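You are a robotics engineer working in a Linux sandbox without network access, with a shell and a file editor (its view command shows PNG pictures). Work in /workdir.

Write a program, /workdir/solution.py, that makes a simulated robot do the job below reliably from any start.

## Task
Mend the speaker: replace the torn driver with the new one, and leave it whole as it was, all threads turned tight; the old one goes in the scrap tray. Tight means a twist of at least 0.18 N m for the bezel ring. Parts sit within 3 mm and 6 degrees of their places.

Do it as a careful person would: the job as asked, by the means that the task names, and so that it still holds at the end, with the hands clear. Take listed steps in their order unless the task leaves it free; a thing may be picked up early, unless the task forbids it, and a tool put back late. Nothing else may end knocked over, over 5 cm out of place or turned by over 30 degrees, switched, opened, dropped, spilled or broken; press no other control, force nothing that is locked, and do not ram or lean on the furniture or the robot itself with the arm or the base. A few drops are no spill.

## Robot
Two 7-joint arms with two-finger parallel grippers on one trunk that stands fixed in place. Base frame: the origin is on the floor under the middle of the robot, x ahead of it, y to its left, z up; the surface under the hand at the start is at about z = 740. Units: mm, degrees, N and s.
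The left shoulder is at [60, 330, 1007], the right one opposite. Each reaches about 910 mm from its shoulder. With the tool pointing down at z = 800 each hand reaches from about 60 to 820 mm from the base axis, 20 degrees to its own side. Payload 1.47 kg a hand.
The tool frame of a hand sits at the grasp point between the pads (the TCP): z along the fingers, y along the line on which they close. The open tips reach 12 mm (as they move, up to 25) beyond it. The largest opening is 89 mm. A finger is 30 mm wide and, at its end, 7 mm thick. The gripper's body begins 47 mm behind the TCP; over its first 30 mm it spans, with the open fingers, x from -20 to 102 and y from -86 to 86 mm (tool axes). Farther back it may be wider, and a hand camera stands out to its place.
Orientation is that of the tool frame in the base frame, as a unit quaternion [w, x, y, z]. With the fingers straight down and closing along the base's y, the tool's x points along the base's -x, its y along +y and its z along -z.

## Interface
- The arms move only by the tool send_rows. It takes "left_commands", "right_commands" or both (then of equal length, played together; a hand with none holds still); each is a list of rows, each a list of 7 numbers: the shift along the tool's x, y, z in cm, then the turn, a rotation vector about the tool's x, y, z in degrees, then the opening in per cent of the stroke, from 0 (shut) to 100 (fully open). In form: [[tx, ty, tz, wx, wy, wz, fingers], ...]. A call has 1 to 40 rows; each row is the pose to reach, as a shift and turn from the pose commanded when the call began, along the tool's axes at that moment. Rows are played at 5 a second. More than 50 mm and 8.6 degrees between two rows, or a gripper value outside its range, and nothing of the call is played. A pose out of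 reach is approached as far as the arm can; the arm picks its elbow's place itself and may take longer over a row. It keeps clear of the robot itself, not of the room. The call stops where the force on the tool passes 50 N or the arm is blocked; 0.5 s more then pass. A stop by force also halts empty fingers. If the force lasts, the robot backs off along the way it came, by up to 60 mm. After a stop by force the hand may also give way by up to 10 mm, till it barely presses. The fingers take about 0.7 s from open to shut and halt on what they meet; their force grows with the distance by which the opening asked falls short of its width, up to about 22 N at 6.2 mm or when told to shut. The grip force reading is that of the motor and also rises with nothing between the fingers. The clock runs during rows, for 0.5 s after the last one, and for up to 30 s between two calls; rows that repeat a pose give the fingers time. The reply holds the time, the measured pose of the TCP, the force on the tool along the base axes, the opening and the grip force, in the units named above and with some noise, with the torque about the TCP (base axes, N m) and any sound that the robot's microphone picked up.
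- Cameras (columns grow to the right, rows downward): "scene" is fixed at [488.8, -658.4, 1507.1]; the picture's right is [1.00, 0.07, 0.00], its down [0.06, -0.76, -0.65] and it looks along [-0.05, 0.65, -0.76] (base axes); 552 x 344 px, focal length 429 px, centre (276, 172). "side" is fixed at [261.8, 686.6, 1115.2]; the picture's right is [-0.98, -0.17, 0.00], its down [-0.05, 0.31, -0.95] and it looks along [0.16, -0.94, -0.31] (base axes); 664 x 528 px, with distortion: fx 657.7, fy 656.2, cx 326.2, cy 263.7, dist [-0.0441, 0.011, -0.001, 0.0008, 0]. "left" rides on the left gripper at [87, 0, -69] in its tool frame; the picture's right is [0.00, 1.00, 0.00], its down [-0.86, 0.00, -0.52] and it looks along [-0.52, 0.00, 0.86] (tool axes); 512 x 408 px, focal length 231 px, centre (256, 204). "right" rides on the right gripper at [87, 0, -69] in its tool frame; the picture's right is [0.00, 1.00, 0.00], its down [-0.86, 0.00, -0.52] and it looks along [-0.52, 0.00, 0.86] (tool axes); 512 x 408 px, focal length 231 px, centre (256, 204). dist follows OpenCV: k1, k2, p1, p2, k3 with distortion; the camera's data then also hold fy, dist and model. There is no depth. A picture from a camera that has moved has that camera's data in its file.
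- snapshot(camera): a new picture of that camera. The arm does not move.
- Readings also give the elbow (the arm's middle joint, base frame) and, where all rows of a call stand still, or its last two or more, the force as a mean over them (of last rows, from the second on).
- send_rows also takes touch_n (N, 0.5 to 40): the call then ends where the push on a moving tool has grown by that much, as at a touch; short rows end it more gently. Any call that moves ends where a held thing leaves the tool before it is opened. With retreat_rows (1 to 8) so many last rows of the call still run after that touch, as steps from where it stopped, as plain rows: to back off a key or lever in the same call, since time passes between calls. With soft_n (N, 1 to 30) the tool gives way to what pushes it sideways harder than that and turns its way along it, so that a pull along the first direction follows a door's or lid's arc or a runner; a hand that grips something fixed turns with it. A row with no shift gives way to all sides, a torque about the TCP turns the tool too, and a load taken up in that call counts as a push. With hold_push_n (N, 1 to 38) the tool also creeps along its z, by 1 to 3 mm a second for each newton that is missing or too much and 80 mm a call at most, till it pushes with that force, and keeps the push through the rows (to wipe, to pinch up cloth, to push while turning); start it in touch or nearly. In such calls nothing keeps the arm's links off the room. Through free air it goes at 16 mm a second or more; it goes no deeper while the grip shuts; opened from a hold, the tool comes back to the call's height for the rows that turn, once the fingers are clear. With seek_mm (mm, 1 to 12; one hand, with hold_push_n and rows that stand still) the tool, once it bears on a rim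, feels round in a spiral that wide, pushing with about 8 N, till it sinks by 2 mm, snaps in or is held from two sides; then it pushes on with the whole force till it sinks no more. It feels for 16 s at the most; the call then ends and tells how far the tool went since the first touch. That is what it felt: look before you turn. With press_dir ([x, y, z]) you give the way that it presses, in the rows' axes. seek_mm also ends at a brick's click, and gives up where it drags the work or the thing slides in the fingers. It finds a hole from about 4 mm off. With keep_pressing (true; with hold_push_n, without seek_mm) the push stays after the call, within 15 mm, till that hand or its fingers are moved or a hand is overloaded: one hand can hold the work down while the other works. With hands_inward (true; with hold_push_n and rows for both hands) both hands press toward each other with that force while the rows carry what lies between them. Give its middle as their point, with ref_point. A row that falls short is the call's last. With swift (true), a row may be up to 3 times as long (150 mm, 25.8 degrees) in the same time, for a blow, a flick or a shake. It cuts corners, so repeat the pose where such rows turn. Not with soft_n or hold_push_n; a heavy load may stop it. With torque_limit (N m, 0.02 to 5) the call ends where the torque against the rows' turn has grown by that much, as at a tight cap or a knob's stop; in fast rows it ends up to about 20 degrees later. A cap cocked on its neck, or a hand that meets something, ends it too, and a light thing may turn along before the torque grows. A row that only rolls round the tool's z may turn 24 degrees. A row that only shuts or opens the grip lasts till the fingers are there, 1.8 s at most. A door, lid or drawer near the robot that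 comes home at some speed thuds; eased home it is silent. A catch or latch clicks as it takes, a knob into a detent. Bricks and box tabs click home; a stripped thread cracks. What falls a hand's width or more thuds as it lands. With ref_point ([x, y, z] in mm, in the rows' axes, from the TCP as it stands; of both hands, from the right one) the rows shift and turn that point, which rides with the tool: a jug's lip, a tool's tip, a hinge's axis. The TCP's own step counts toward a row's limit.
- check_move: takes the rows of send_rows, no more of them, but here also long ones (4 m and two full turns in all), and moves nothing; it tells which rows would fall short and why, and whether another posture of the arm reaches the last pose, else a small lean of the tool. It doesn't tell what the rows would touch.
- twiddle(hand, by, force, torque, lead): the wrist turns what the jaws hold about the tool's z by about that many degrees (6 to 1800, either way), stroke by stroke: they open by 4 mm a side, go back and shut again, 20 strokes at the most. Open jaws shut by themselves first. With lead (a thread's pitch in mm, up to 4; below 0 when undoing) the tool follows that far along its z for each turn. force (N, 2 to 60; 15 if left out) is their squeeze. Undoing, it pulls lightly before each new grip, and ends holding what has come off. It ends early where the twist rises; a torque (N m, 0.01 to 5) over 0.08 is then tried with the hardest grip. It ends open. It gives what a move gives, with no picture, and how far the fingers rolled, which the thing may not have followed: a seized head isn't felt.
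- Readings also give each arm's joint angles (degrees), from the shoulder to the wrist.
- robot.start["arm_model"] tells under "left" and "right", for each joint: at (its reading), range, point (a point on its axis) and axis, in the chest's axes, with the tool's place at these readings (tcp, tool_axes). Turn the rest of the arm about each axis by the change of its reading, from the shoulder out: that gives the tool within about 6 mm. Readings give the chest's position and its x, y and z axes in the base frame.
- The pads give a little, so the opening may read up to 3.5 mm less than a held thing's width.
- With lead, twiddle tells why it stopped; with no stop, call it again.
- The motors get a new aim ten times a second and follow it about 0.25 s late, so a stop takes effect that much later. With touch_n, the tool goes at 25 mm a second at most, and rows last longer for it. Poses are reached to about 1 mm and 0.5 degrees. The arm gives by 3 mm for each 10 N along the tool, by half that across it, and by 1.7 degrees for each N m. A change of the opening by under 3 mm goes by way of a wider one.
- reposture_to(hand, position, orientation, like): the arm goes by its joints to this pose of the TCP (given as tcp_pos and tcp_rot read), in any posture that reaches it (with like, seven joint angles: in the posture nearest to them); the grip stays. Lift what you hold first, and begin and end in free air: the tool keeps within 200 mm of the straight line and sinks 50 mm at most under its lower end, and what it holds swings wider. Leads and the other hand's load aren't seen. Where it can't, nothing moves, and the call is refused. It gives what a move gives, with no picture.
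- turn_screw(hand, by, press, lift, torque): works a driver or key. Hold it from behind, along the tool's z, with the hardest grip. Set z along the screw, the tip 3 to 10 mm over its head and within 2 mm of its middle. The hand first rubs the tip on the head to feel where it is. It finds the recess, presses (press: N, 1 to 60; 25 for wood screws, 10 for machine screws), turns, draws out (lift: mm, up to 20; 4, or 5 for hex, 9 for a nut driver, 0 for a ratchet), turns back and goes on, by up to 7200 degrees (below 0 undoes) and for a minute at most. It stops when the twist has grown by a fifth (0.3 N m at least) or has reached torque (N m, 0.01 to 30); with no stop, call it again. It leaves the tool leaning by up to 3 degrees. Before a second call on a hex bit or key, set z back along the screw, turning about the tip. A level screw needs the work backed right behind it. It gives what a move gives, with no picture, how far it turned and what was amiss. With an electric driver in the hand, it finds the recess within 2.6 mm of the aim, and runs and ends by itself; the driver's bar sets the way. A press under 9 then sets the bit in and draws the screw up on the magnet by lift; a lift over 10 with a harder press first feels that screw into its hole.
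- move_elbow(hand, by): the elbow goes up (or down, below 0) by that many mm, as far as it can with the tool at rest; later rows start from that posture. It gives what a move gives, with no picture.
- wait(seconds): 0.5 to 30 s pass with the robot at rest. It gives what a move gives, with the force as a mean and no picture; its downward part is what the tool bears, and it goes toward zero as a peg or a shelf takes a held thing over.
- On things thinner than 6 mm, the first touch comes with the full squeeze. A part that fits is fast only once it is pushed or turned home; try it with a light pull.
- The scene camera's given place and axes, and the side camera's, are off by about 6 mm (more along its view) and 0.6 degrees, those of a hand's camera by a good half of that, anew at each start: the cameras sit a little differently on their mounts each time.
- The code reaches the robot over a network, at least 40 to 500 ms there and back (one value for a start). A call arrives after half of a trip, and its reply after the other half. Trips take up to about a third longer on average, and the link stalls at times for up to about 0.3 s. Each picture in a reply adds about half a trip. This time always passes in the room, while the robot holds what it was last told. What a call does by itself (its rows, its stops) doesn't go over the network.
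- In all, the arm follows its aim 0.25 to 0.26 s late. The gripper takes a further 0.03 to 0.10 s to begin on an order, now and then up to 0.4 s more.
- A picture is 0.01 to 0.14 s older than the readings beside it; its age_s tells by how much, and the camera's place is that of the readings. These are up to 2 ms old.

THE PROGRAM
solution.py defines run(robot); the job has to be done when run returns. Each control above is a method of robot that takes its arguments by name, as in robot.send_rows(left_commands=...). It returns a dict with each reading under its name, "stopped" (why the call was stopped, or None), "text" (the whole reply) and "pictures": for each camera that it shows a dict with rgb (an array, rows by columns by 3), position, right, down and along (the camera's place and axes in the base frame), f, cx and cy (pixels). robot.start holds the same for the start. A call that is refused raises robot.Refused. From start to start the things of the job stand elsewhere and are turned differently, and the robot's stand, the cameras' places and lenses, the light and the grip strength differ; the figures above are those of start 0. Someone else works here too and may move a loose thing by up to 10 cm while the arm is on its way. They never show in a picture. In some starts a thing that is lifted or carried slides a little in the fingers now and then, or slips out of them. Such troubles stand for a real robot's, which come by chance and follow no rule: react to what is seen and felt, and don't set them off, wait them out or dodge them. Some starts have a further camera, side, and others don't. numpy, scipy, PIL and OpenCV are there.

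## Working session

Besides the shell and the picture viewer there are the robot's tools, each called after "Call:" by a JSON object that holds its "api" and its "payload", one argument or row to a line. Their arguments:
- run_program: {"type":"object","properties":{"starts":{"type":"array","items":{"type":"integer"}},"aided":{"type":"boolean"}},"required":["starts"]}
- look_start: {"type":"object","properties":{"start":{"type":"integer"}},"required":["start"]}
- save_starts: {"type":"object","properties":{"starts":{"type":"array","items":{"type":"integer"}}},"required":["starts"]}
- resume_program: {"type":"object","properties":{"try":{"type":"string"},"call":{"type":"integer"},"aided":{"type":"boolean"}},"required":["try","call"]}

Start 0 reads:
time_s: 0.0
left_tcp_pos: [437.3, 151.0, 1033.3]
left_tcp_rot: [0.0, 0.0, 1.0, 0.0]
left_contact_force: [0.4, 0.2, 0.3]
left_moment: [-0.02, -0.01, -0.01]
left_gripper_width: 88.9
left_grip_force: 0.1
left_joint angles: [66.0, -15.0, -36.2, 118.4, -9.1, 74.0, -146.7]
left_elbow: [74.3, 372.9, 1302.9]
right_tcp_pos: [391.2, -246.9, 1102.1]
right_tcp_rot: [0.0, -0.001, 1.0, 0.0]
right_contact_force: [1.5, -0.3, -0.5]
right_moment: [0.0, -0.03, 0.04]
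right_gripper_width: 88.8
right_grip_force: 0.2
right_joint angles: [82.7, -43.8, -43.8, 117.7, -28.8, 96.1, -135.3]
right_elbow: [74.1, -507.9, 1244.5]
chest position: [-0.1, -0.1, 1007.1]
chest axes: [[1.0, 0.0004, 0.0], [-0.0004, 1.0, 0.0], [0.0, 0.0, 1.0]]
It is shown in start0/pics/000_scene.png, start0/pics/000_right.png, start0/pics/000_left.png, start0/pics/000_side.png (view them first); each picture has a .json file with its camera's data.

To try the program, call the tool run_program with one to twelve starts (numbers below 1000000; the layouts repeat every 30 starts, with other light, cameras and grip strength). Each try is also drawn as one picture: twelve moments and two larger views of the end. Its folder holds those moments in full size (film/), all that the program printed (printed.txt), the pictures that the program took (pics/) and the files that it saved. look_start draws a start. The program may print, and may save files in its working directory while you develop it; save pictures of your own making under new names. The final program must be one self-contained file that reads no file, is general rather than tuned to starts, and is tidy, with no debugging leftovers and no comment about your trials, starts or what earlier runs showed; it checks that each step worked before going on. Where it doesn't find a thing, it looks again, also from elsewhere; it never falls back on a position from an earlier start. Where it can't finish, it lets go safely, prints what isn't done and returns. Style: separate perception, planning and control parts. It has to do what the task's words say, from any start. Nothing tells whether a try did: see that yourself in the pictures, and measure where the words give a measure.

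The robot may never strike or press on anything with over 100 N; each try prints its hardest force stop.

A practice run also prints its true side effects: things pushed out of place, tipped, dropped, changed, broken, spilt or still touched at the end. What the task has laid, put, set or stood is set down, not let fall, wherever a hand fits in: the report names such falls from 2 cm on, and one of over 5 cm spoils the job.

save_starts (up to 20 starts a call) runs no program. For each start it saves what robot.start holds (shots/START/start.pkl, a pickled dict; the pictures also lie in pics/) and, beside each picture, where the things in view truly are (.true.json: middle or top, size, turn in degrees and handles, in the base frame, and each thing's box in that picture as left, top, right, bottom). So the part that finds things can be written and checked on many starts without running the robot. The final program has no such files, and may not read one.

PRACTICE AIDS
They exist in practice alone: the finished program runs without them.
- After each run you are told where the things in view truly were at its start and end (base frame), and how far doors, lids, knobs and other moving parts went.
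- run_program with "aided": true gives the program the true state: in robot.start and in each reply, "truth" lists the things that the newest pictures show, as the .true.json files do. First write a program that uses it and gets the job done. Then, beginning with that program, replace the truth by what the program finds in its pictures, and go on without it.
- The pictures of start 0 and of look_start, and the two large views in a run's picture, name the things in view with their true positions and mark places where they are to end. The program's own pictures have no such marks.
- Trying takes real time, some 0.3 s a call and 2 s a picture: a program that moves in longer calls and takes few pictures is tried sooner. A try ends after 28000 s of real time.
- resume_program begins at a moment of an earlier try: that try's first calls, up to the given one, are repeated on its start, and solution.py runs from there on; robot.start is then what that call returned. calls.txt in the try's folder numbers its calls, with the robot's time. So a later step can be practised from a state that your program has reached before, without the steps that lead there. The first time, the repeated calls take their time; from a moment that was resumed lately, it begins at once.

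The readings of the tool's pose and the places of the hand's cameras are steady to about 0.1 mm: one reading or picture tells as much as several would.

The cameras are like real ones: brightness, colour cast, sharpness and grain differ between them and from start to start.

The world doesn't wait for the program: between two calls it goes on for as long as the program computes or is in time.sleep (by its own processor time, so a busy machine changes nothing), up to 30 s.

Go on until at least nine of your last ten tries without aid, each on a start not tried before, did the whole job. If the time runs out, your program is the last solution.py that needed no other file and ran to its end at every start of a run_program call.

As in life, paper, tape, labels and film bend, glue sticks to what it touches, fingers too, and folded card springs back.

```bash
cd /workdir; ls -laR . | head -50; cat start0/pics/*.json; nproc; free -g; python3 -c "import numpy, scipy, cv2, PIL; print(numpy.__version__, scipy.__version__, cv2.__version__, PIL.__version__)"; python3 --version; pip list 2>/dev/null
```

```text
.:
total 16
drwxr-xr-x  4 agent agent 4096 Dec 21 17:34 .
drwxr-xr-x 22 root  root  4096 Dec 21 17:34 ..
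drwxr-xr-x  2 agent agent 4096 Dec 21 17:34 pics
drwxr-xr-x  3 agent agent 4096 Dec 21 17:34 start0

./pics:
total 8
drwxr-xr-x 2 agent agent 4096 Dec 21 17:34 .
drwxr-xr-x 4 agent agent 4096 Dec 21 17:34 ..

./start0:
total 12
drwxr-xr-x 3 agent agent 4096 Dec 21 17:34 .
drwxr-xr-x 4 agent agent 4096 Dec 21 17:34 ..
drwxr-xr-x 2 agent agent 4096 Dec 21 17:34 pics

./start0/pics:
total 1152
drwxr-xr-x 2 agent agent   4096 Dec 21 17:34 .
drwxr-xr-x 3 agent agent   4096 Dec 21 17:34 ..
-rw-r--r-- 1 agent agent    194 Jan  1  1970 000_left.json
-rw-r--r-- 1 agent agent 246935 Jan  1  1970 000_left.png
-rw-r--r-- 1 agent agent    195 Jan  1  1970 000_right.json
-rw-r--r-- 1 agent agent 262041 Jan  1  1970 000_right.png
-rw-r--r-- 1 agent agent    195 Jan  1  1970 000_scene.json
-rw-r--r-- 1 agent agent 248624 Jan  1  1970 000_scene.png
-rw-r--r-- 1 agent agent    273 Jan  1  1970 000_side.json
-rw-r--r-- 1 agent agent 390464 Jan  1  1970 000_side.png
{"position": [350.8, 150.9, 1102.8], "right": [-0.0015, 1.0, -0.0004], "down": [0.8559, 0.0014, 0.5171], "along": [0.5171, 0.0004, -0.8559], "f": 230.6, "cx": 256.0, "cy": 204.0, "age_s": 0.049}{"position": [304.4, -246.8, 1172.4], "right": [-0.0016, 1.0, -0.0005], "down": [0.8559, 0.0016, 0.5172], "along": [0.5172, 0.0004, -0.8559], "f": 230.6, "cx": 256.0, "cy": 204.0, "age_s": 0.019}{"position": [488.8, -658.4, 1507.1], "right": [0.9972, 0.0746, 0.0], "down": [0.0566, -0.7564, -0.6517], "along": [-0.0486, 0.6498, -0.7585], "f": 428.8, "cx": 276.0, "cy": 172.0, "age_s": 0.06}{"position": [261.8, 686.6, 1115.2], "right": [-0.9849, -0.173, 0.0], "down": [-0.0541, 0.3078, -0.9499], "along": [0.1643, -0.9356, -0.3125], "f": 657.7, "cx": 326.2, "cy": 263.7, "fy": 656.2, "dist": [-0.0441, 0.011, -0.001, 0.0008, 0], "model": "radial",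 "age_s": 0.042}2
               total        used        free      shared  buff/cache   available
Mem:               3           0           3           0           0           3
Swap:              0           0           0
2.3.5 1.16.1 4.12.0 12.3.0
Python 3.13.15
```

View /workdir/start0/pics/000_scene.png

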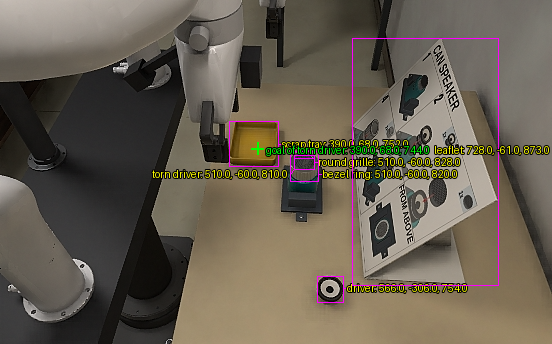

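View /workdir/start0/pics/000_right.png

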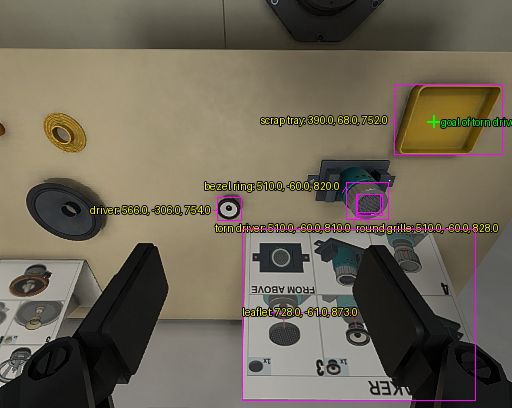

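View /workdir/start0/pics/000_left.png

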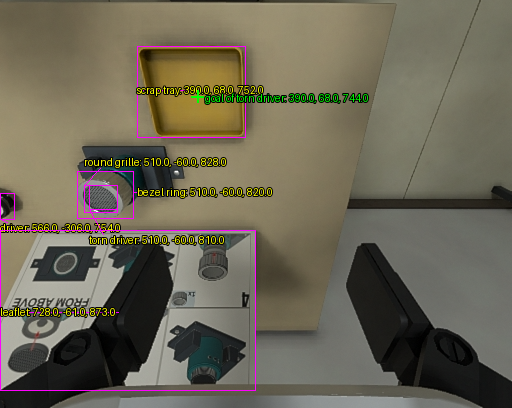

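View /workdir/start0/pics/000_side.png

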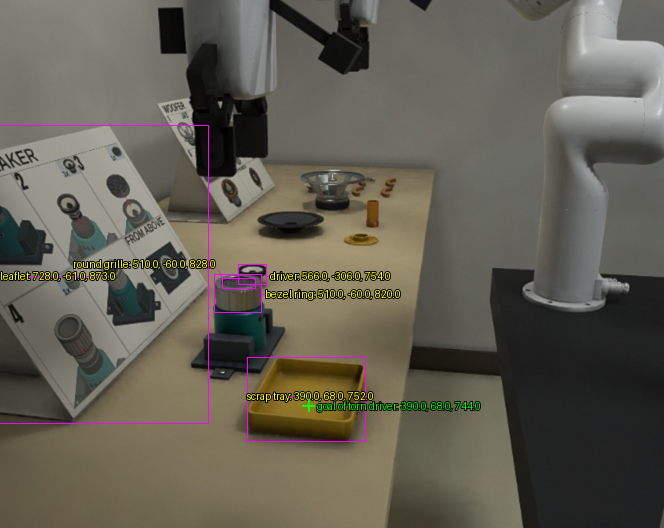

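Call:
{"api": "save_starts", "payload": {
  "starts": [0,1,2,3,4,5,6,7,8,9,10,11,12,13,14,15,16,17,18,19]
}}

```text
shots/0: start.pkl, pics/000_scene.true.json, pics/000_right.true.json, pics/000_left.true.json, pics/000_side.true.json
shots/1: start.pkl, pics/000_scene.true.json, pics/000_right.true.json, pics/000_left.true.json, pics/000_side.true.json
shots/2: start.pkl, pics/000_scene.true.json, pics/000_right.true.json, pics/000_left.true.json, pics/000_side.true.json
shots/3: start.pkl, pics/000_scene.true.json, pics/000_right.true.json, pics/000_left.true.json, pics/000_side.true.json
shots/4: start.pkl, pics/000_scene.true.json, pics/000_right.true.json, pics/000_left.true.json, pics/000_side.true.json
shots/5: start.pkl, pics/000_scene.true.json, pics/000_right.true.json, pics/000_left.true.json, pics/000_side.true.json
shots/6: start.pkl, pics/000_scene.true.json, pics/000_right.true.json, pics/000_left.true.json, pics/000_side.true.json
shots/7: start.pkl, pics/000_scene.true.json, pics/000_right.true.json, pics/000_left.true.json, pics/000_side.true.json
shots/8: start.pkl, pics/000_scene.true.json, pics/000_right.true.json, pics/000_left.true.json, pics/000_side.true.json
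shots/9: start.pkl, pics/000_scene.true.json, pics/000_right.true.json, pics/000_left.true.json, pics/000_side.true.json
shots/10: start.pkl, pics/000_scene.true.json, pics/000_right.true.json, pics/000_left.true.json, pics/000_side.true.json
shots/11: start.pkl, pics/000_scene.true.json, pics/000_right.true.json, pics/000_left.true.json, pics/000_side.true.json
shots/12: start.pkl, pics/000_scene.true.json, pics/000_right.true.json, pics/000_left.true.json, pics/000_side.true.json
shots/13: start.pkl, pics/000_scene.true.json, pics/000_right.true.json, pics/000_left.true.json, pics/000_side.true.json
shots/14: start.pkl, pics/000_scene.true.json, pics/000_right.true.json, pics/000_left.true.json, pics/000_side.true.json
shots/15: start.pkl, pics/000_scene.true.json, pics/000_right.true.json, pics/000_left.true.json, pics/000_side.true.json
shots/16: start.pkl, pics/000_scene.true.json, pics/000_right.true.json, pics/000_left.true.json, pics/000_side.true.json
shots/17: start.pkl, pics/000_scene.true.json, pics/000_right.true.json, pics/000_left.true.json, pics/000_side.true.json
shots/18: start.pkl, pics/000_scene.true.json, pics/000_right.true.json, pics/000_left.true.json, pics/000_side.true.json
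shots/19: start.pkl, pics/000_scene.true.json, pics/000_right.true.json, pics/000_left.true.json, pics/000_side.true.json
```

```bash
cd /workdir; ls -R shots/0; cat shots/0/pics/000_scene.true.json; echo; python3 -c "
import pickle
d=pickle.load(open('shots/0/start.pkl','rb'))
for k,v in d.items():
    if k=='pictures':
        for c,p in v.items(): print(c,{a:(b.shape if hasattr(b,'shape') and a=='rgb' else b) for a,b in p.items()})
    else: print(k,':',v)
"
```

```text
shots/0:
pics
start.pkl

shots/0/pics:
000_left.json
000_left.png
000_left.true.json
000_right.json
000_right.png
000_right.true.json
000_scene.json
000_scene.png
000_scene.true.json
000_side.json
000_side.png
000_side.true.json
{"time_s": 0.0, "things": [{"name": "driver", "centre": [566.0, -306.0, 754.0], "size": [48.0, 48.0, 28.0], "yaw": -153.0, "tilt": 0, "foot_top_z": [740.0, 768.0], "box": [317, 276, 343, 302]}, {"name": "round grille", "centre": [510.0, -60.0, 828.0], "size": [48.0, 48.0, 8.0], "yaw": -90.0, "tilt": 0, "foot_top_z": [824.0, 832.0], "box": [294, 155, 314, 169]}, {"name": "bezel ring", "centre": [510.0, -60.0, 820.0], "size": [59.0, 59.0, 30.0], "yaw": -90.0, "tilt": 0, "foot_top_z": [805.0, 835.0], "box": [290, 151, 318, 181]}, {"name": "torn driver", "centre": [510.0, -60.0, 810.0], "size": [48.0, 48.0, 28.0], "yaw": -90.0, "tilt": 0, "foot_top_z": [796.0, 824.0], "box": [294, 158, 314, 169]}, {"name": "can scrap", "top": [390.0, 68.0, 744.0], "size": [124.0, 104.0], "yaw": -90.0}, {"name": "scrap tray", "centre": [390.0, 68.0, 752.0], "size": [130.0, 110.0, 25.0], "yaw": -90.0, "tilt": 0, "foot_top_z": [740.0, 765.0], "box": [229, 121, 278, 166]}, {"name": "leaflet", "centre": [728.0, -61.0, 873.0], "size": [420.0, 193.0, 265.0], "yaw": -90.0, "tilt": 0, "foot_top_z": [740.0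, 1005.0], "box": [352, 38, 498, 285]}]}
stopped : None
text : time_s: 0.0
left_tcp_pos: [437.3, 151.0, 1033.3]
left_tcp_rot: [0.0, 0.0, 1.0, 0.0]
left_contact_force: [0.4, 0.2, 0.3]
left_moment: [-0.02, -0.01, -0.01]
left_gripper_width: 88.9
left_grip_force: 0.1
left_joint angles: [66.0, -15.0, -36.2, 118.4, -9.1, 74.0, -146.7]
left_elbow: [74.3, 372.9, 1302.9]
right_tcp_pos: [391.2, -246.9, 1102.1]
right_tcp_rot: [0.0, -0.001, 1.0, 0.0]
right_contact_force: [1.5, -0.3, -0.5]
right_moment: [0.0, -0.03, 0.04]
right_gripper_width: 88.8
right_grip_force: 0.2
right_joint angles: [82.7, -43.8, -43.8, 117.7, -28.8, 96.1, -135.3]
right_elbow: [74.1, -507.9, 1244.5]
chest position: [-0.1, -0.1, 1007.1]
chest axes: [[1.0, 0.0004, 0.0], [-0.0004, 1.0, 0.0], [0.0, 0.0, 1.0]]
time_s : 0.0
left_tcp_pos : [437.3, 151.0, 1033.3]
left_tcp_rot : [0.0, 0.0, 1.0, 0.0]
left_contact_force : [0.4, 0.2, 0.3]
left_moment : [-0.02, -0.01, -0.01]
left_gripper_width : 88.9
left_grip_force : 0.1
left_joint angles : [66.0, -15.0, -36.2, 118.4, -9.1, 74.0, -146.7]
left_elbow : [74.3, 372.9, 1302.9]
right_tcp_pos : [391.2, -246.9, 1102.1]
right_tcp_rot : [0.0, -0.001, 1.0, 0.0]
right_contact_force : [1.5, -0.3, -0.5]
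right_moment : [0.0, -0.03, 0.04]
right_gripper_width : 88.8
right_grip_force : 0.2
right_joint angles : [82.7, -43.8, -43.8, 117.7, -28.8, 96.1, -135.3]
right_elbow : [74.1, -507.9, 1244.5]
chest position : [-0.1, -0.1, 1007.1]
chest axes : [[1.0, 0.0004, 0.0], [-0.0004, 1.0, 0.0], [0.0, 0.0, 1.0]]
scene {'position': array([ 488.8, -658.4, 1507.1]), 'right': array([0.9972, 0.0746, 0.    ]), 'down': array([ 0.0566, -0.7564, -0.6517]), 'along': array([-0.0486,  0.6498, -0.7585]), 'f': 428.8, 'cx': 276.0, 'cy': 172.0, 'age_s': 0.06, 'rgb': (344, 552, 3)}
right {'position': array([ 304.4, -246.8, 1172.4]), 'right': array([-1.6e-03,  1.0e+00, -5.0e-04]), 'down': array([0.8559, 0.0016, 0.5172]), 'along': array([ 5.172e-01,  4.000e-04, -8.559e-01]), 'f': 230.6, 'cx': 256.0, 'cy': 204.0, 'age_s': 0.019, 'rgb': (408, 512, 3)}
left {'position': array([ 350.8,  150.9, 1102.8]), 'right': array([-1.5e-03,  1.0e+00, -4.0e-04]), 'down': array([0.8559, 0.0014, 0.5171]), 'along': array([ 5.171e-01,  4.000e-04, -8.559e-01]), 'f': 230.6, 'cx': 256.0, 'cy': 204.0, 'age_s': 0.049, 'rgb': (408, 512, 3)}
side {'position': array([ 261.8,  686.6, 1115.2]), 'right': array([-0.9849, -0.173 ,  0.    ]), 'down': array([-0.0541,  0.3078, -0.9499]), 'along': array([ 0.1643, -0.9356, -0.3125]), 'f': 657.7, 'cx': 326.2, 'cy': 263.7, 'fy': 656.2, 'dist': array([-0.0441,  0.011 , -0.001 ,  0.0008,  0.    ]), 'model': 'radial', 'age_s': 0.042, 'rgb': (528, 664, 3)}
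arm_model : {'left': {'at': [65.95, -14.97, -36.19, 118.38, -9.13, 73.99, -146.74], 'range': [[-175.0, 175.0], [-116.0, 118.0], [-175.0, 175.0], [-3.0, 181.0], [-175.0, 175.0], [-95.0, 178.0], [-175.0, 175.0]], 'point': [[60.0, 330.0, 0.0], [60.0, 330.0, 0.0], [29.2, 399.1, 283.1], [74.2, 374.4, 294.0], [373.9, 192.6, 273.1], [373.9, 192.6, 273.1], [437.5, 151.0, 176.1]], 'axis': [[0.0, 0.0, -1.0], [0.9132, 0.4075, 0.0], [0.1052, -0.2358, -0.9661], [0.5046, 0.8498, -0.1525], [-0.804, 0.5268, 0.2759], [0.5481, 0.8364, 0.0], [0.0, 0.0, 1.0]], 'slides': [False, False, False, False, False, False, False], 'tcp': [437.5, 151.0, 26.3], 'tool_axes': [[-1.0, -0.0004, 0.0], [-0.0004, 1.0, 0.0], [0.0, 0.0, -1.0]]}, 'right': {'at': [82.74, -43.76, -43.79, 117.68, -28.77, 96.13, -135.35], 'range': [[-175.0, 175.0], [-116.0, 118.0], [-175.0, 175.0], [-3.0, 181.0], [-175.0, 175.0], [-95.0, 178.0], [-175.0, 175.0]], 'point': [[60.0, -330.0, 0.0], [60.0, -330.0, 0.0], [34.4, -531.0, 211.6], [73.9, -508.5, 237.8], [337.1, -300.6, 341.9], [337.1, -300.6, 341.9], [391.1, -247.1, 244.9]], 'axis': [[0.0, 0.0, 1.0], [-0.992, 0.1264, 0.0], [-0.0874, -0.6861, 0.7223], [-0.653, 0.587, 0.4786], [0.7069, 0.6993, 0.1067], [-0.7033, 0.7109, 0.0], [-0.0001, -0.0001, -1.0]], 'slides': [False, False, False, False, False, False, False], 'tcp': [391.1, -247.2, 95.1], 'tool_axes': [[-1.0, -0.0006, 0.0001], [-0.0006, 1.0, -0.0001], [-0.0001, -0.0001, -1.0]]}}
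```

```bash
cd /workdir; python3 -c "
import json,glob,pickle
for s in range(20):
    T={}
    for f in glob.glob(f'shots/{s}/pics/*.true.json'):
        j=json.load(open(f))
        for t in (j if isinstance(j,list) else j.get('things',j)):
            T[t['name']]=t
    d=pickle.load(open(f'shots/{s}/start.pkl','rb'))
    print(s, list(d['pictures']), d['left_tcp_pos'], d['right_tcp_pos'], d['chest position'])
    for n,t in T.items(): print('   ',{k:v for k,v in t.items() if k!='box'})
"
```

```text
0 ['scene', 'right', 'left', 'side'] [437.3, 151.0, 1033.3] [391.2, -246.9, 1102.1] [-0.1, -0.1, 1007.1]
    {'name': 'driver', 'centre': [566.0, -306.0, 754.0], 'size': [48.0, 48.0, 28.0], 'yaw': -153.0, 'tilt': 0, 'foot_top_z': [740.0, 768.0]}
    {'name': 'round grille', 'centre': [510.0, -60.0, 828.0], 'size': [48.0, 48.0, 8.0], 'yaw': -90.0, 'tilt': 0, 'foot_top_z': [824.0, 832.0]}
    {'name': 'bezel ring', 'centre': [510.0, -60.0, 820.0], 'size': [59.0, 59.0, 30.0], 'yaw': -90.0, 'tilt': 0, 'foot_top_z': [805.0, 835.0]}
    {'name': 'torn driver', 'centre': [510.0, -60.0, 810.0], 'size': [48.0, 48.0, 28.0], 'yaw': -90.0, 'tilt': 0, 'foot_top_z': [796.0, 824.0]}
    {'name': 'can scrap', 'top': [390.0, 68.0, 744.0], 'size': [124.0, 104.0], 'yaw': -90.0}
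    {'name': 'scrap tray', 'centre': [390.0, 68.0, 752.0], 'size': [130.0, 110.0, 25.0], 'yaw': -90.0, 'tilt': 0, 'foot_top_z': [740.0, 765.0]}
    {'name': 'leaflet', 'centre': [728.0, -61.0, 873.0], 'size': [420.0, 193.0, 265.0], 'yaw': -90.0, 'tilt': 0, 'foot_top_z': [740.0, 1005.0]}
1 ['scene', 'right', 'left', 'side'] [381.3, 89.8, 1094.2] [380.8, -262.7, 1067.4] [-0.1, -0.2, 1007.0]
    {'name': 'driver', 'centre': [391.0, -256.0, 754.0], 'size': [48.0, 48.0, 28.0], 'yaw': -47.0, 'tilt': 0, 'foot_top_z': [740.0, 768.0]}
    {'name': 'round grille', 'centre': [460.0, -60.0, 828.0], 'size': [48.0, 48.0, 8.0], 'yaw': -90.0, 'tilt': 0, 'foot_top_z': [824.0, 832.0]}
    {'name': 'bezel ring', 'centre': [460.0, -60.0, 820.0], 'size': [59.0, 59.0, 30.0], 'yaw': -90.0, 'tilt': 0, 'foot_top_z': [805.0, 835.0]}
    {'name': 'torn driver', 'centre': [460.0, -60.0, 810.0], 'size': [48.0, 48.0, 28.0], 'yaw': -90.0, 'tilt': 0, 'foot_top_z': [796.0, 824.0]}
    {'name': 'can scrap', 'top': [347.0, 73.0, 744.0], 'size': [124.0, 104.0], 'yaw': -92.0}
    {'name': 'scrap tray', 'centre': [347.0, 73.0, 752.0], 'size': [130.0, 110.0, 25.0], 'yaw': -92.0, 'tilt': 0, 'foot_top_z': [740.0, 765.0]}
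    {'name': 'leaflet', 'centre': [638.0, -132.0, 873.0], 'size': [420.0, 193.0, 265.0], 'yaw': -83.0, 'tilt': 0, 'foot_top_z': [740.0, 1005.0]}
2 ['scene', 'right', 'left', 'side'] [416.8, 201.4, 1083.0] [359.9, -154.2, 1109.6] [-0.2, 0.0, 1007.1]
    {'name': 'driver', 'centre': [410.0, -220.0, 754.0], 'size': [48.0, 48.0, 28.0], 'yaw': -54.0, 'tilt': 0, 'foot_top_z': [740.0, 768.0]}
    {'name': 'round grille', 'centre': [460.0, -10.0, 828.0], 'size': [48.0, 48.0, 8.0], 'yaw': -90.0, 'tilt': 0, 'foot_top_z': [824.0, 832.0]}
    {'name': 'bezel ring', 'centre': [460.0, -10.0, 820.0], 'size': [59.0, 59.0, 30.0], 'yaw': -90.0, 'tilt': 0, 'foot_top_z': [805.0, 835.0]}
    {'name': 'torn driver', 'centre': [460.0, -10.0, 810.0], 'size': [48.0, 48.0, 28.0], 'yaw': -90.0, 'tilt': 0, 'foot_top_z': [796.0, 824.0]}
    {'name': 'can scrap', 'top': [486.0, 171.0, 744.0], 'size': [124.0, 104.0], 'yaw': -88.0}
    {'name': 'scrap tray', 'centre': [486.0, 171.0, 752.0], 'size': [130.0, 110.0, 25.0], 'yaw': -88.0, 'tilt': 0, 'foot_top_z': [740.0, 765.0]}
    {'name': 'leaflet', 'centre': [703.0, -134.0, 873.0], 'size': [420.0, 193.0, 265.0], 'yaw': -98.0, 'tilt': 0, 'foot_top_z': [740.0, 1005.0]}
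3 ['scene', 'right', 'left', 'side'] [503.4, 375.4, 1009.9] [388.0, -53.7, 1081.0] [0.1, 0.2, 1007.1]
    {'name': 'driver', 'centre': [324.0, -27.0, 754.0], 'size': [48.0, 48.0, 28.0], 'yaw': 122.0, 'tilt': 0, 'foot_top_z': [740.0, 768.0]}
    {'name': 'round grille', 'centre': [410.0, 90.0, 828.0], 'size': [48.0, 48.0, 8.0], 'yaw': -90.0, 'tilt': 0, 'foot_top_z': [824.0, 832.0]}
    {'name': 'bezel ring', 'centre': [410.0, 90.0, 820.0], 'size': [59.0, 59.0, 30.0], 'yaw': -90.0, 'tilt': 0, 'foot_top_z': [805.0, 835.0]}
    {'name': 'torn driver', 'centre': [410.0, 90.0, 810.0], 'size': [48.0, 48.0, 28.0], 'yaw': -90.0, 'tilt': 0, 'foot_top_z': [796.0, 824.0]}
    {'name': 'can scrap', 'top': [306.0, 324.0, 744.0], 'size': [124.0, 104.0], 'yaw': -86.0}
    {'name': 'leaflet', 'centre': [675.0, 178.0, 873.0], 'size': [420.0, 193.0, 265.0], 'yaw': -84.0, 'tilt': 0, 'foot_top_z': [740.0, 1005.0]}
    {'name': 'scrap tray', 'centre': [306.0, 324.0, 752.0], 'size': [130.0, 110.0, 25.0], 'yaw': -86.0, 'tilt': 0, 'foot_top_z': [740.0, 765.0]}
4 ['scene', 'right', 'left', 'side'] [420.2, 286.3, 1047.9] [433.6, -162.3, 1028.5] [0.0, -0.0, 1007.0]
    {'name': 'driver', 'centre': [514.0, -113.0, 754.0], 'size': [48.0, 48.0, 28.0], 'yaw': 143.0, 'tilt': 0, 'foot_top_z': [740.0, 768.0]}
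    {'name': 'round grille', 'centre': [460.0, 40.0, 828.0], 'size': [48.0, 48.0, 8.0], 'yaw': -90.0, 'tilt': 0, 'foot_top_z': [824.0, 832.0]}
    {'name': 'bezel ring', 'centre': [460.0, 40.0, 820.0], 'size': [59.0, 59.0, 30.0], 'yaw': -90.0, 'tilt': 0, 'foot_top_z': [805.0, 835.0]}
    {'name': 'torn driver', 'centre': [460.0, 40.0, 810.0], 'size': [48.0, 48.0, 28.0], 'yaw': -90.0, 'tilt': 0, 'foot_top_z': [796.0, 824.0]}
    {'name': 'can scrap', 'top': [466.0, 280.0, 744.0], 'size': [124.0, 104.0], 'yaw': -86.0}
    {'name': 'scrap tray', 'centre': [466.0, 280.0, 752.0], 'size': [130.0, 110.0, 25.0], 'yaw': -86.0, 'tilt': 0, 'foot_top_z': [740.0, 765.0]}
    {'name': 'leaflet', 'centre': [736.0, -25.0, 873.0], 'size': [420.0, 193.0, 265.0], 'yaw': -84.0, 'tilt': 0, 'foot_top_z': [740.0, 1005.0]}
    {'name': 'spider ring', 'centre': [370.0, -500.0, 746.0], 'size': [72.0, 68.0, 12.0], 'yaw': -90.0, 'tilt': 0, 'foot_top_z': [740.0, 752.0]}
5 ['scene', 'right', 'left', 'side'] [414.2, 206.9, 1095.2] [442.5, -135.1, 1050.6] [-0.1, 0.1, 1007.1]
    {'name': 'driver', 'centre': [423.0, -263.0, 754.0], 'size': [48.0, 48.0, 28.0], 'yaw': -140.0, 'tilt': 0, 'foot_top_z': [740.0, 768.0]}
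    {'name': 'round grille', 'centre': [410.0, 40.0, 828.0], 'size': [48.0, 48.0, 8.0], 'yaw': -90.0, 'tilt': 0, 'foot_top_z': [824.0, 832.0]}
    {'name': 'bezel ring', 'centre': [410.0, 40.0, 820.0], 'size': [59.0, 59.0, 30.0], 'yaw': -90.0, 'tilt': 0, 'foot_top_z': [805.0, 835.0]}
    {'name': 'torn driver', 'centre': [410.0, 40.0, 810.0], 'size': [48.0, 48.0, 28.0], 'yaw': -90.0, 'tilt': 0, 'foot_top_z': [796.0, 824.0]}
    {'name': 'can scrap', 'top': [349.0, 270.0, 744.0], 'size': [124.0, 104.0], 'yaw': -99.0}
    {'name': 'scrap tray', 'centre': [349.0, 270.0, 752.0], 'size': [130.0, 110.0, 25.0], 'yaw': -99.0, 'tilt': 0, 'foot_top_z': [740.0, 765.0]}
    {'name': 'leaflet', 'centre': [711.0, -25.0, 873.0], 'size': [420.0, 193.0, 265.0], 'yaw': -102.0, 'tilt': 0, 'foot_top_z': [740.0, 1005.0]}
6 ['scene', 'right', 'left', 'side'] [366.4, 138.6, 1112.1] [441.3, -231.6, 1026.6] [0.1, -0.1, 1006.9]
    {'name': 'driver', 'centre': [467.0, -173.0, 754.0], 'size': [48.0, 48.0, 28.0], 'yaw': -88.0, 'tilt': 0, 'foot_top_z': [740.0, 768.0]}
    {'name': 'round grille', 'centre': [410.0, -60.0, 828.0], 'size': [48.0, 48.0, 8.0], 'yaw': -90.0, 'tilt': 0, 'foot_top_z': [824.0, 832.0]}
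    {'name': 'bezel ring', 'centre': [410.0, -60.0, 820.0], 'size': [59.0, 59.0, 30.0], 'yaw': -90.0, 'tilt': 0, 'foot_top_z': [805.0, 835.0]}
    {'name': 'torn driver', 'centre': [410.0, -60.0, 810.0], 'size': [48.0, 48.0, 28.0], 'yaw': -90.0, 'tilt': 0, 'foot_top_z': [796.0, 824.0]}
    {'name': 'can scrap', 'top': [439.0, 151.0, 744.0], 'size': [124.0, 104.0], 'yaw': -51.0}
    {'name': 'leaflet', 'centre': [691.0, -97.0, 873.0], 'size': [420.0, 193.0, 265.0], 'yaw': -94.0, 'tilt': 0, 'foot_top_z': [740.0, 1005.0]}
    {'name': 'scrap tray', 'centre': [439.0, 151.0, 752.0], 'size': [130.0, 110.0, 25.0], 'yaw': -51.0, 'tilt': 0, 'foot_top_z': [740.0, 765.0]}
7 ['scene', 'right', 'left', 'side'] [436.6, 407.0, 1021.1] [388.9, -47.4, 1091.2] [0.1, 0.1, 1006.9]
    {'name': 'driver', 'centre': [492.0, 123.0, 754.0], 'size': [48.0, 48.0, 28.0], 'yaw': -105.0, 'tilt': 0, 'foot_top_z': [740.0, 768.0]}
    {'name': 'round grille', 'centre': [410.0, 90.0, 828.0], 'size': [48.0, 48.0, 8.0], 'yaw': -90.0, 'tilt': 0, 'foot_top_z': [824.0, 832.0]}
    {'name': 'bezel ring', 'centre': [410.0, 90.0, 820.0], 'size': [59.0, 59.0, 30.0], 'yaw': -90.0, 'tilt': 0, 'foot_top_z': [805.0, 835.0]}
    {'name': 'torn driver', 'centre': [410.0, 90.0, 810.0], 'size': [48.0, 48.0, 28.0], 'yaw': -90.0, 'tilt': 0, 'foot_top_z': [796.0, 824.0]}
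    {'name': 'can scrap', 'top': [348.0, 299.0, 744.0], 'size': [124.0, 104.0], 'yaw': -90.0}
    {'name': 'scrap tray', 'centre': [348.0, 299.0, 752.0], 'size': [130.0, 110.0, 25.0], 'yaw': -90.0, 'tilt': 0, 'foot_top_z': [740.0, 765.0]}
    {'name': 'leaflet', 'centre': [696.0, 62.0, 873.0], 'size': [420.0, 193.0, 265.0], 'yaw': -73.0, 'tilt': 0, 'foot_top_z': [740.0, 1005.0]}
8 ['scene', 'right', 'left', 'side'] [364.7, 142.4, 1111.9] [472.3, -308.8, 1011.5] [-0.1, 0.0, 1006.9]
    {'name': 'driver', 'centre': [558.0, -193.0, 754.0], 'size': [48.0, 48.0, 28.0], 'yaw': -9.0, 'tilt': 0, 'foot_top_z': [740.0, 768.0]}
    {'name': 'round grille', 'centre': [510.0, -60.0, 828.0], 'size': [48.0, 48.0, 8.0], 'yaw': -90.0, 'tilt': 0, 'foot_top_z': [824.0, 832.0]}
    {'name': 'bezel ring', 'centre': [510.0, -60.0, 820.0], 'size': [59.0, 59.0, 30.0], 'yaw': -90.0, 'tilt': 0, 'foot_top_z': [805.0, 835.0]}
    {'name': 'torn driver', 'centre': [510.0, -60.0, 810.0], 'size': [48.0, 48.0, 28.0], 'yaw': -90.0, 'tilt': 0, 'foot_top_z': [796.0, 824.0]}
    {'name': 'can scrap', 'top': [381.0, 135.0, 744.0], 'size': [124.0, 104.0], 'yaw': -74.0}
    {'name': 'scrap tray', 'centre': [381.0, 135.0, 752.0], 'size': [130.0, 110.0, 25.0], 'yaw': -74.0, 'tilt': 0, 'foot_top_z': [740.0, 765.0]}
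    {'name': 'spider ring', 'centre': [420.0, -600.0, 746.0], 'size': [72.0, 68.0, 12.0], 'yaw': -90.0, 'tilt': 0, 'foot_top_z': [740.0, 752.0]}
    {'name': 'leaflet', 'centre': [784.0, -114.0, 873.0], 'size': [420.0, 193.0, 265.0], 'yaw': -95.0, 'tilt': 0, 'foot_top_z': [740.0, 1005.0]}
    {'name': 'woofer cone', 'centre': [580.0, -650.0, 755.0], 'size': [144.0, 144.0, 30.0], 'yaw': -90.0, 'tilt': 0, 'foot_top_z': [740.0, 770.0]}
9 ['scene', 'right', 'left', 'side'] [376.3, 108.2, 1115.5] [401.6, -229.8, 1079.3] [0.1, -0.1, 1007.0]
    {'name': 'driver', 'centre': [516.0, -220.0, 754.0], 'size': [48.0, 48.0, 28.0], 'yaw': 77.0, 'tilt': 0, 'foot_top_z': [740.0, 768.0]}
    {'name': 'round grille', 'centre': [460.0, -60.0, 828.0], 'size': [48.0, 48.0, 8.0], 'yaw': -90.0, 'tilt': 0, 'foot_top_z': [824.0, 832.0]}
    {'name': 'bezel ring', 'centre': [460.0, -60.0, 820.0], 'size': [59.0, 59.0, 30.0], 'yaw': -90.0, 'tilt': 0, 'foot_top_z': [805.0, 835.0]}
    {'name': 'torn driver', 'centre': [460.0, -60.0, 810.0], 'size': [48.0, 48.0, 28.0], 'yaw': -90.0, 'tilt': 0, 'foot_top_z': [796.0, 824.0]}
    {'name': 'can scrap', 'top': [389.0, 151.0, 744.0], 'size': [124.0, 104.0], 'yaw': -93.0}
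    {'name': 'scrap tray', 'centre': [389.0, 151.0, 752.0], 'size': [130.0, 110.0, 25.0], 'yaw': -93.0, 'tilt': 0, 'foot_top_z': [740.0, 765.0]}
10 ['scene', 'right', 'left', 'side'] [420.2, 194.3, 1035.6] [439.7, -222.0, 1117.3] [-0.0, 0.1, 1006.9]
    {'name': 'driver', 'centre': [532.0, -152.0, 754.0], 'size': [48.0, 48.0, 28.0], 'yaw': 116.0, 'tilt': 0, 'foot_top_z': [740.0, 768.0]}
    {'name': 'round grille', 'centre': [460.0, -10.0, 828.0], 'size': [48.0, 48.0, 8.0], 'yaw': -90.0, 'tilt': 0, 'foot_top_z': [824.0, 832.0]}
    {'name': 'bezel ring', 'centre': [460.0, -10.0, 820.0], 'size': [59.0, 59.0, 30.0], 'yaw': -90.0, 'tilt': 0, 'foot_top_z': [805.0, 835.0]}
    {'name': 'torn driver', 'centre': [460.0, -10.0, 810.0], 'size': [48.0, 48.0, 28.0], 'yaw': -90.0, 'tilt': 0, 'foot_top_z': [796.0, 824.0]}
    {'name': 'can scrap', 'top': [405.0, 230.0, 744.0], 'size': [124.0, 104.0], 'yaw': -126.0}
    {'name': 'scrap tray', 'centre': [405.0, 230.0, 752.0], 'size': [130.0, 110.0, 25.0], 'yaw': -126.0, 'tilt': 0, 'foot_top_z': [740.0, 765.0]}
    {'name': 'leaflet', 'centre': [733.0, -68.0, 873.0], 'size': [420.0, 193.0, 265.0], 'yaw': -81.0, 'tilt': 0, 'foot_top_z': [740.0, 1005.0]}
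11 ['scene', 'right', 'left', 'side'] [438.0, 149.4, 1065.6] [462.2, -283.5, 1013.5] [-0.2, 0.1, 1006.9]
    {'name': 'driver', 'centre': [489.0, -261.0, 754.0], 'size': [48.0, 48.0, 28.0], 'yaw': 56.0, 'tilt': 0, 'foot_top_z': [740.0, 768.0]}
    {'name': 'round grille', 'centre': [410.0, -60.0, 828.0], 'size': [48.0, 48.0, 8.0], 'yaw': -90.0, 'tilt': 0, 'foot_top_z': [824.0, 832.0]}
    {'name': 'bezel ring', 'centre': [410.0, -60.0, 820.0], 'size': [59.0, 59.0, 30.0], 'yaw': -90.0, 'tilt': 0, 'foot_top_z': [805.0, 835.0]}
    {'name': 'torn driver', 'centre': [410.0, -60.0, 810.0], 'size': [48.0, 48.0, 28.0], 'yaw': -90.0, 'tilt': 0, 'foot_top_z': [796.0, 824.0]}
    {'name': 'can scrap', 'top': [446.0, 194.0, 744.0], 'size': [124.0, 104.0], 'yaw': -70.0}
    {'name': 'scrap tray', 'centre': [446.0, 194.0, 752.0], 'size': [130.0, 110.0, 25.0], 'yaw': -70.0, 'tilt': 0, 'foot_top_z': [740.0, 765.0]}
    {'name': 'leaflet', 'centre': [691.0, -128.0, 873.0], 'size': [420.0, 193.0, 265.0], 'yaw': -91.0, 'tilt': 0, 'foot_top_z': [740.0, 1005.0]}
    {'name': 'spider ring', 'centre': [320.0, -600.0, 746.0], 'size': [72.0, 68.0, 12.0], 'yaw': -90.0, 'tilt': 0, 'foot_top_z': [740.0, 752.0]}
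    {'name': 'woofer cone', 'centre': [480.0, -650.0, 755.0], 'size': [144.0, 144.0, 30.0], 'yaw': -90.0, 'tilt': 0, 'foot_top_z': [740.0, 770.0]}
12 ['scene', 'right', 'left', 'side'] [450.5, 248.9, 1017.4] [456.4, -75.9, 1035.3] [0.1, -0.0, 1007.0]
    {'name': 'driver', 'centre': [538.0, 101.0, 754.0], 'size': [48.0, 48.0, 28.0], 'yaw': 57.0, 'tilt': 0, 'foot_top_z': [740.0, 768.0]}
    {'name': 'round grille', 'centre': [460.0, 40.0, 828.0], 'size': [48.0, 48.0, 8.0], 'yaw': -90.0, 'tilt': 0, 'foot_top_z': [824.0, 832.0]}
    {'name': 'bezel ring', 'centre': [460.0, 40.0, 820.0], 'size': [59.0, 59.0, 30.0], 'yaw': -90.0, 'tilt': 0, 'foot_top_z': [805.0, 835.0]}
    {'name': 'torn driver', 'centre': [460.0, 40.0, 810.0], 'size': [48.0, 48.0, 28.0], 'yaw': -90.0, 'tilt': 0, 'foot_top_z': [796.0, 824.0]}
    {'name': 'can scrap', 'top': [406.0, 295.0, 744.0], 'size': [124.0, 104.0], 'yaw': -107.0}
    {'name': 'scrap tray', 'centre': [406.0, 295.0, 752.0], 'size': [130.0, 110.0, 25.0], 'yaw': -107.0, 'tilt': 0, 'foot_top_z': [740.0, 765.0]}
    {'name': 'leaflet', 'centre': [759.0, -8.0, 873.0], 'size': [420.0, 193.0, 265.0], 'yaw': -104.0, 'tilt': 0, 'foot_top_z': [740.0, 1005.0]}
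13 ['scene', 'right', 'left', 'side'] [390.5, 248.7, 1120.0] [386.4, -64.6, 1077.7] [-0.1, -0.0, 1007.1]
    {'name': 'driver', 'centre': [468.0, -70.0, 754.0], 'size': [48.0, 48.0, 28.0], 'yaw': 149.0, 'tilt': 0, 'foot_top_z': [740.0, 768.0]}
    {'name': 'round grille', 'centre': [460.0, 90.0, 828.0], 'size': [48.0, 48.0, 8.0], 'yaw': -90.0, 'tilt': 0, 'foot_top_z': [824.0, 832.0]}
    {'name': 'bezel ring', 'centre': [460.0, 90.0, 820.0], 'size': [59.0, 59.0, 30.0], 'yaw': -90.0, 'tilt': 0, 'foot_top_z': [805.0, 835.0]}
    {'name': 'torn driver', 'centre': [460.0, 90.0, 810.0], 'size': [48.0, 48.0, 28.0], 'yaw': -90.0, 'tilt': 0, 'foot_top_z': [796.0, 824.0]}
    {'name': 'can scrap', 'top': [357.0, 336.0, 744.0], 'size': [124.0, 104.0], 'yaw': -86.0}
    {'name': 'scrap tray', 'centre': [357.0, 336.0, 752.0], 'size': [130.0, 110.0, 25.0], 'yaw': -86.0, 'tilt': 0, 'foot_top_z': [740.0, 765.0]}
14 ['scene', 'right', 'left', 'side'] [445.6, 125.1, 1041.6] [401.8, -229.5, 1069.7] [-0.0, -0.1, 1007.1]
    {'name': 'driver', 'centre': [507.0, -132.0, 754.0], 'size': [48.0, 48.0, 28.0], 'yaw': -136.0, 'tilt': 0, 'foot_top_z': [740.0, 768.0]}
    {'name': 'round grille', 'centre': [410.0, -60.0, 828.0], 'size': [48.0, 48.0, 8.0], 'yaw': -90.0, 'tilt': 0, 'foot_top_z': [824.0, 832.0]}
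    {'name': 'bezel ring', 'centre': [410.0, -60.0, 820.0], 'size': [59.0, 59.0, 30.0], 'yaw': -90.0, 'tilt': 0, 'foot_top_z': [805.0, 835.0]}
    {'name': 'torn driver', 'centre': [410.0, -60.0, 810.0], 'size': [48.0, 48.0, 28.0], 'yaw': -90.0, 'tilt': 0, 'foot_top_z': [796.0, 824.0]}
    {'name': 'can scrap', 'top': [330.0, 219.0, 744.0], 'size': [124.0, 104.0], 'yaw': -93.0}
    {'name': 'scrap tray', 'centre': [330.0, 219.0, 752.0], 'size': [130.0, 110.0, 25.0], 'yaw': -93.0, 'tilt': 0, 'foot_top_z': [740.0, 765.0]}
    {'name': 'leaflet', 'centre': [708.0, 33.0, 873.0], 'size': [420.0, 193.0, 265.0], 'yaw': -75.0, 'tilt': 0, 'foot_top_z': [740.0, 1005.0]}
15 ['scene', 'right', 'left', 'side'] [418.9, 197.1, 1087.6] [362.7, -147.4, 1099.2] [0.1, -0.0, 1007.2]
    {'name': 'driver', 'centre': [487.0, -227.0, 754.0], 'size': [48.0, 48.0, 28.0], 'yaw': -8.0, 'tilt': 0, 'foot_top_z': [740.0, 768.0]}
    {'name': 'round grille', 'centre': [460.0, 40.0, 828.0], 'size': [48.0, 48.0, 8.0], 'yaw': -90.0, 'tilt': 0, 'foot_top_z': [824.0, 832.0]}
    {'name': 'bezel ring', 'centre': [460.0, 40.0, 820.0], 'size': [59.0, 59.0, 30.0], 'yaw': -90.0, 'tilt': 0, 'foot_top_z': [805.0, 835.0]}
    {'name': 'torn driver', 'centre': [460.0, 40.0, 810.0], 'size': [48.0, 48.0, 28.0], 'yaw': -90.0, 'tilt': 0, 'foot_top_z': [796.0, 824.0]}
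    {'name': 'can scrap', 'top': [513.0, 230.0, 744.0], 'size': [124.0, 104.0], 'yaw': -115.0}
    {'name': 'scrap tray', 'centre': [513.0, 230.0, 752.0], 'size': [130.0, 110.0, 25.0], 'yaw': -115.0, 'tilt': 0, 'foot_top_z': [740.0, 765.0]}
16 ['scene', 'right', 'left', 'side'] [430.6, 169.6, 1011.1] [343.0, -188.8, 1118.9] [0.1, -0.0, 1007.0]
    {'name': 'driver', 'centre': [569.0, -194.0, 754.0], 'size': [48.0, 48.0, 28.0], 'yaw': 119.0, 'tilt': 0, 'foot_top_z': [740.0, 768.0]}
    {'name': 'round grille', 'centre': [510.0, -60.0, 828.0], 'size': [48.0, 48.0, 8.0], 'yaw': -90.0, 'tilt': 0, 'foot_top_z': [824.0, 832.0]}
    {'name': 'bezel ring', 'centre': [510.0, -60.0, 820.0], 'size': [59.0, 59.0, 30.0], 'yaw': -90.0, 'tilt': 0, 'foot_top_z': [805.0, 835.0]}
    {'name': 'torn driver', 'centre': [510.0, -60.0, 810.0], 'size': [48.0, 48.0, 28.0], 'yaw': -90.0, 'tilt': 0, 'foot_top_z': [796.0, 824.0]}
    {'name': 'can scrap', 'top': [438.0, 130.0, 744.0], 'size': [124.0, 104.0], 'yaw': -83.0}
    {'name': 'scrap tray', 'centre': [438.0, 130.0, 752.0], 'size': [130.0, 110.0, 25.0], 'yaw': -83.0, 'tilt': 0, 'foot_top_z': [740.0, 765.0]}
    {'name': 'leaflet', 'centre': [796.0, 37.0, 873.0], 'size': [420.0, 193.0, 265.0], 'yaw': -104.0, 'tilt': 0, 'foot_top_z': [740.0, 1005.0]}
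17 ['scene', 'right', 'left', 'side'] [433.5, 161.6, 1015.1] [426.9, -284.1, 1081.0] [0.3, 0.0, 1007.0]
    {'name': 'driver', 'centre': [425.0, -209.0, 754.0], 'size': [48.0, 48.0, 28.0], 'yaw': -120.0, 'tilt': 0, 'foot_top_z': [740.0, 768.0]}
    {'name': 'round grille', 'centre': [410.0, -60.0, 828.0], 'size': [48.0, 48.0, 8.0], 'yaw': -90.0, 'tilt': 0, 'foot_top_z': [824.0, 832.0]}
    {'name': 'bezel ring', 'centre': [410.0, -60.0, 820.0], 'size': [59.0, 59.0, 30.0], 'yaw': -90.0, 'tilt': 0, 'foot_top_z': [805.0, 835.0]}
    {'name': 'torn driver', 'centre': [410.0, -60.0, 810.0], 'size': [48.0, 48.0, 28.0], 'yaw': -90.0, 'tilt': 0, 'foot_top_z': [796.0, 824.0]}
    {'name': 'can scrap', 'top': [352.0, 115.0, 744.0], 'size': [124.0, 104.0], 'yaw': -84.0}
    {'name': 'scrap tray', 'centre': [352.0, 115.0, 752.0], 'size': [130.0, 110.0, 25.0], 'yaw': -84.0, 'tilt': 0, 'foot_top_z': [740.0, 765.0]}
    {'name': 'leaflet', 'centre': [657.0, 30.0, 873.0], 'size': [420.0, 193.0, 265.0], 'yaw': -86.0, 'tilt': 0, 'foot_top_z': [740.0, 1005.0]}
18 ['scene', 'right', 'left', 'side'] [399.8, 233.2, 1108.0] [444.5, -128.9, 1057.2] [-0.0, 0.0, 1007.0]
    {'name': 'driver', 'centre': [509.0, 74.0, 754.0], 'size': [48.0, 48.0, 28.0], 'yaw': -40.0, 'tilt': 0, 'foot_top_z': [740.0, 768.0]}
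    {'name': 'round grille', 'centre': [410.0, 40.0, 828.0], 'size': [48.0, 48.0, 8.0], 'yaw': -90.0, 'tilt': 0, 'foot_top_z': [824.0, 832.0]}
    {'name': 'bezel ring', 'centre': [410.0, 40.0, 820.0], 'size': [59.0, 59.0, 30.0], 'yaw': -90.0, 'tilt': 0, 'foot_top_z': [805.0, 835.0]}
    {'name': 'torn driver', 'centre': [410.0, 40.0, 810.0], 'size': [48.0, 48.0, 28.0], 'yaw': -90.0, 'tilt': 0, 'foot_top_z': [796.0, 824.0]}
    {'name': 'can scrap', 'top': [332.0, 253.0, 744.0], 'size': [124.0, 104.0], 'yaw': -119.0}
    {'name': 'scrap tray', 'centre': [332.0, 253.0, 752.0], 'size': [130.0, 110.0, 25.0], 'yaw': -119.0, 'tilt': 0, 'foot_top_z': [740.0, 765.0]}
    {'name': 'leaflet', 'centre': [705.0, 105.0, 873.0], 'size': [420.0, 193.0, 265.0], 'yaw': -101.0, 'tilt': 0, 'foot_top_z': [740.0, 1005.0]}
19 ['scene', 'right', 'left', 'side'] [348.6, 178.2, 1106.6] [373.0, -119.0, 1117.9] [-0.1, -0.0, 1007.2]
    {'name': 'driver', 'centre': [552.0, -84.0, 754.0], 'size': [48.0, 48.0, 28.0], 'yaw': -56.0, 'tilt': 0, 'foot_top_z': [740.0, 768.0]}
    {'name': 'round grille', 'centre': [510.0, 40.0, 828.0], 'size': [48.0, 48.0, 8.0], 'yaw': -90.0, 'tilt': 0, 'foot_top_z': [824.0, 832.0]}
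    {'name': 'bezel ring', 'centre': [510.0, 40.0, 820.0], 'size': [59.0, 59.0, 30.0], 'yaw': -90.0, 'tilt': 0, 'foot_top_z': [805.0, 835.0]}
    {'name': 'torn driver', 'centre': [510.0, 40.0, 810.0], 'size': [48.0, 48.0, 28.0], 'yaw': -90.0, 'tilt': 0, 'foot_top_z': [796.0, 824.0]}
    {'name': 'can scrap', 'top': [464.0, 307.0, 744.0], 'size': [124.0, 104.0], 'yaw': -113.0}
    {'name': 'scrap tray', 'centre': [464.0, 307.0, 752.0], 'size': [130.0, 110.0, 25.0], 'yaw': -113.0, 'tilt': 0, 'foot_top_z': [740.0, 765.0]}
```

Call:
{"api": "save_starts", "payload": {
  "starts": [20,21,22,23,24,25,26,27,28,29]
}}

```text
shots/20: start.pkl, pics/000_scene.true.json, pics/000_right.true.json, pics/000_left.true.json, pics/000_side.true.json
shots/21: start.pkl, pics/000_scene.true.json, pics/000_right.true.json, pics/000_left.true.json, pics/000_side.true.json
shots/22: start.pkl, pics/000_scene.true.json, pics/000_right.true.json, pics/000_left.true.json, pics/000_side.true.json
shots/23: start.pkl, pics/000_scene.true.json, pics/000_right.true.json, pics/000_left.true.json, pics/000_side.true.json
shots/24: start.pkl, pics/000_scene.true.json, pics/000_right.true.json, pics/000_left.true.json, pics/000_side.true.json
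shots/25: start.pkl, pics/000_scene.true.json, pics/000_right.true.json, pics/000_left.true.json, pics/000_side.true.json
shots/26: start.pkl, pics/000_scene.true.json, pics/000_right.true.json, pics/000_left.true.json, pics/000_side.true.json
shots/27: start.pkl, pics/000_scene.true.json, pics/000_right.true.json, pics/000_left.true.json, pics/000_side.true.json
shots/28: start.pkl, pics/000_scene.true.json, pics/000_right.true.json, pics/000_left.true.json, pics/000_side.true.json
shots/29: start.pkl, pics/000_scene.true.json, pics/000_right.true.json, pics/000_left.true.json, pics/000_side.true.json
```

```bash
cd /workdir; mkdir -p view; python3 -c "
from PIL import Image
import pickle
for cam in ['scene','right','side']:
    ims=[Image.fromarray(pickle.load(open(f'shots/{s}/start.pkl','rb'))['pictures'][cam]['rgb']) for s in range(1,13)]
    w,h=(552,400)
    M=Image.new('RGB',(w*3,h*4))
    for i,im in enumerate(ims):
        im.thumbnail((w,h)); M.paste(im,((i%3)*w,(i//3)*h))
    M.save(f'view/m_{cam}.png')
"
```

```text
(no output)
```

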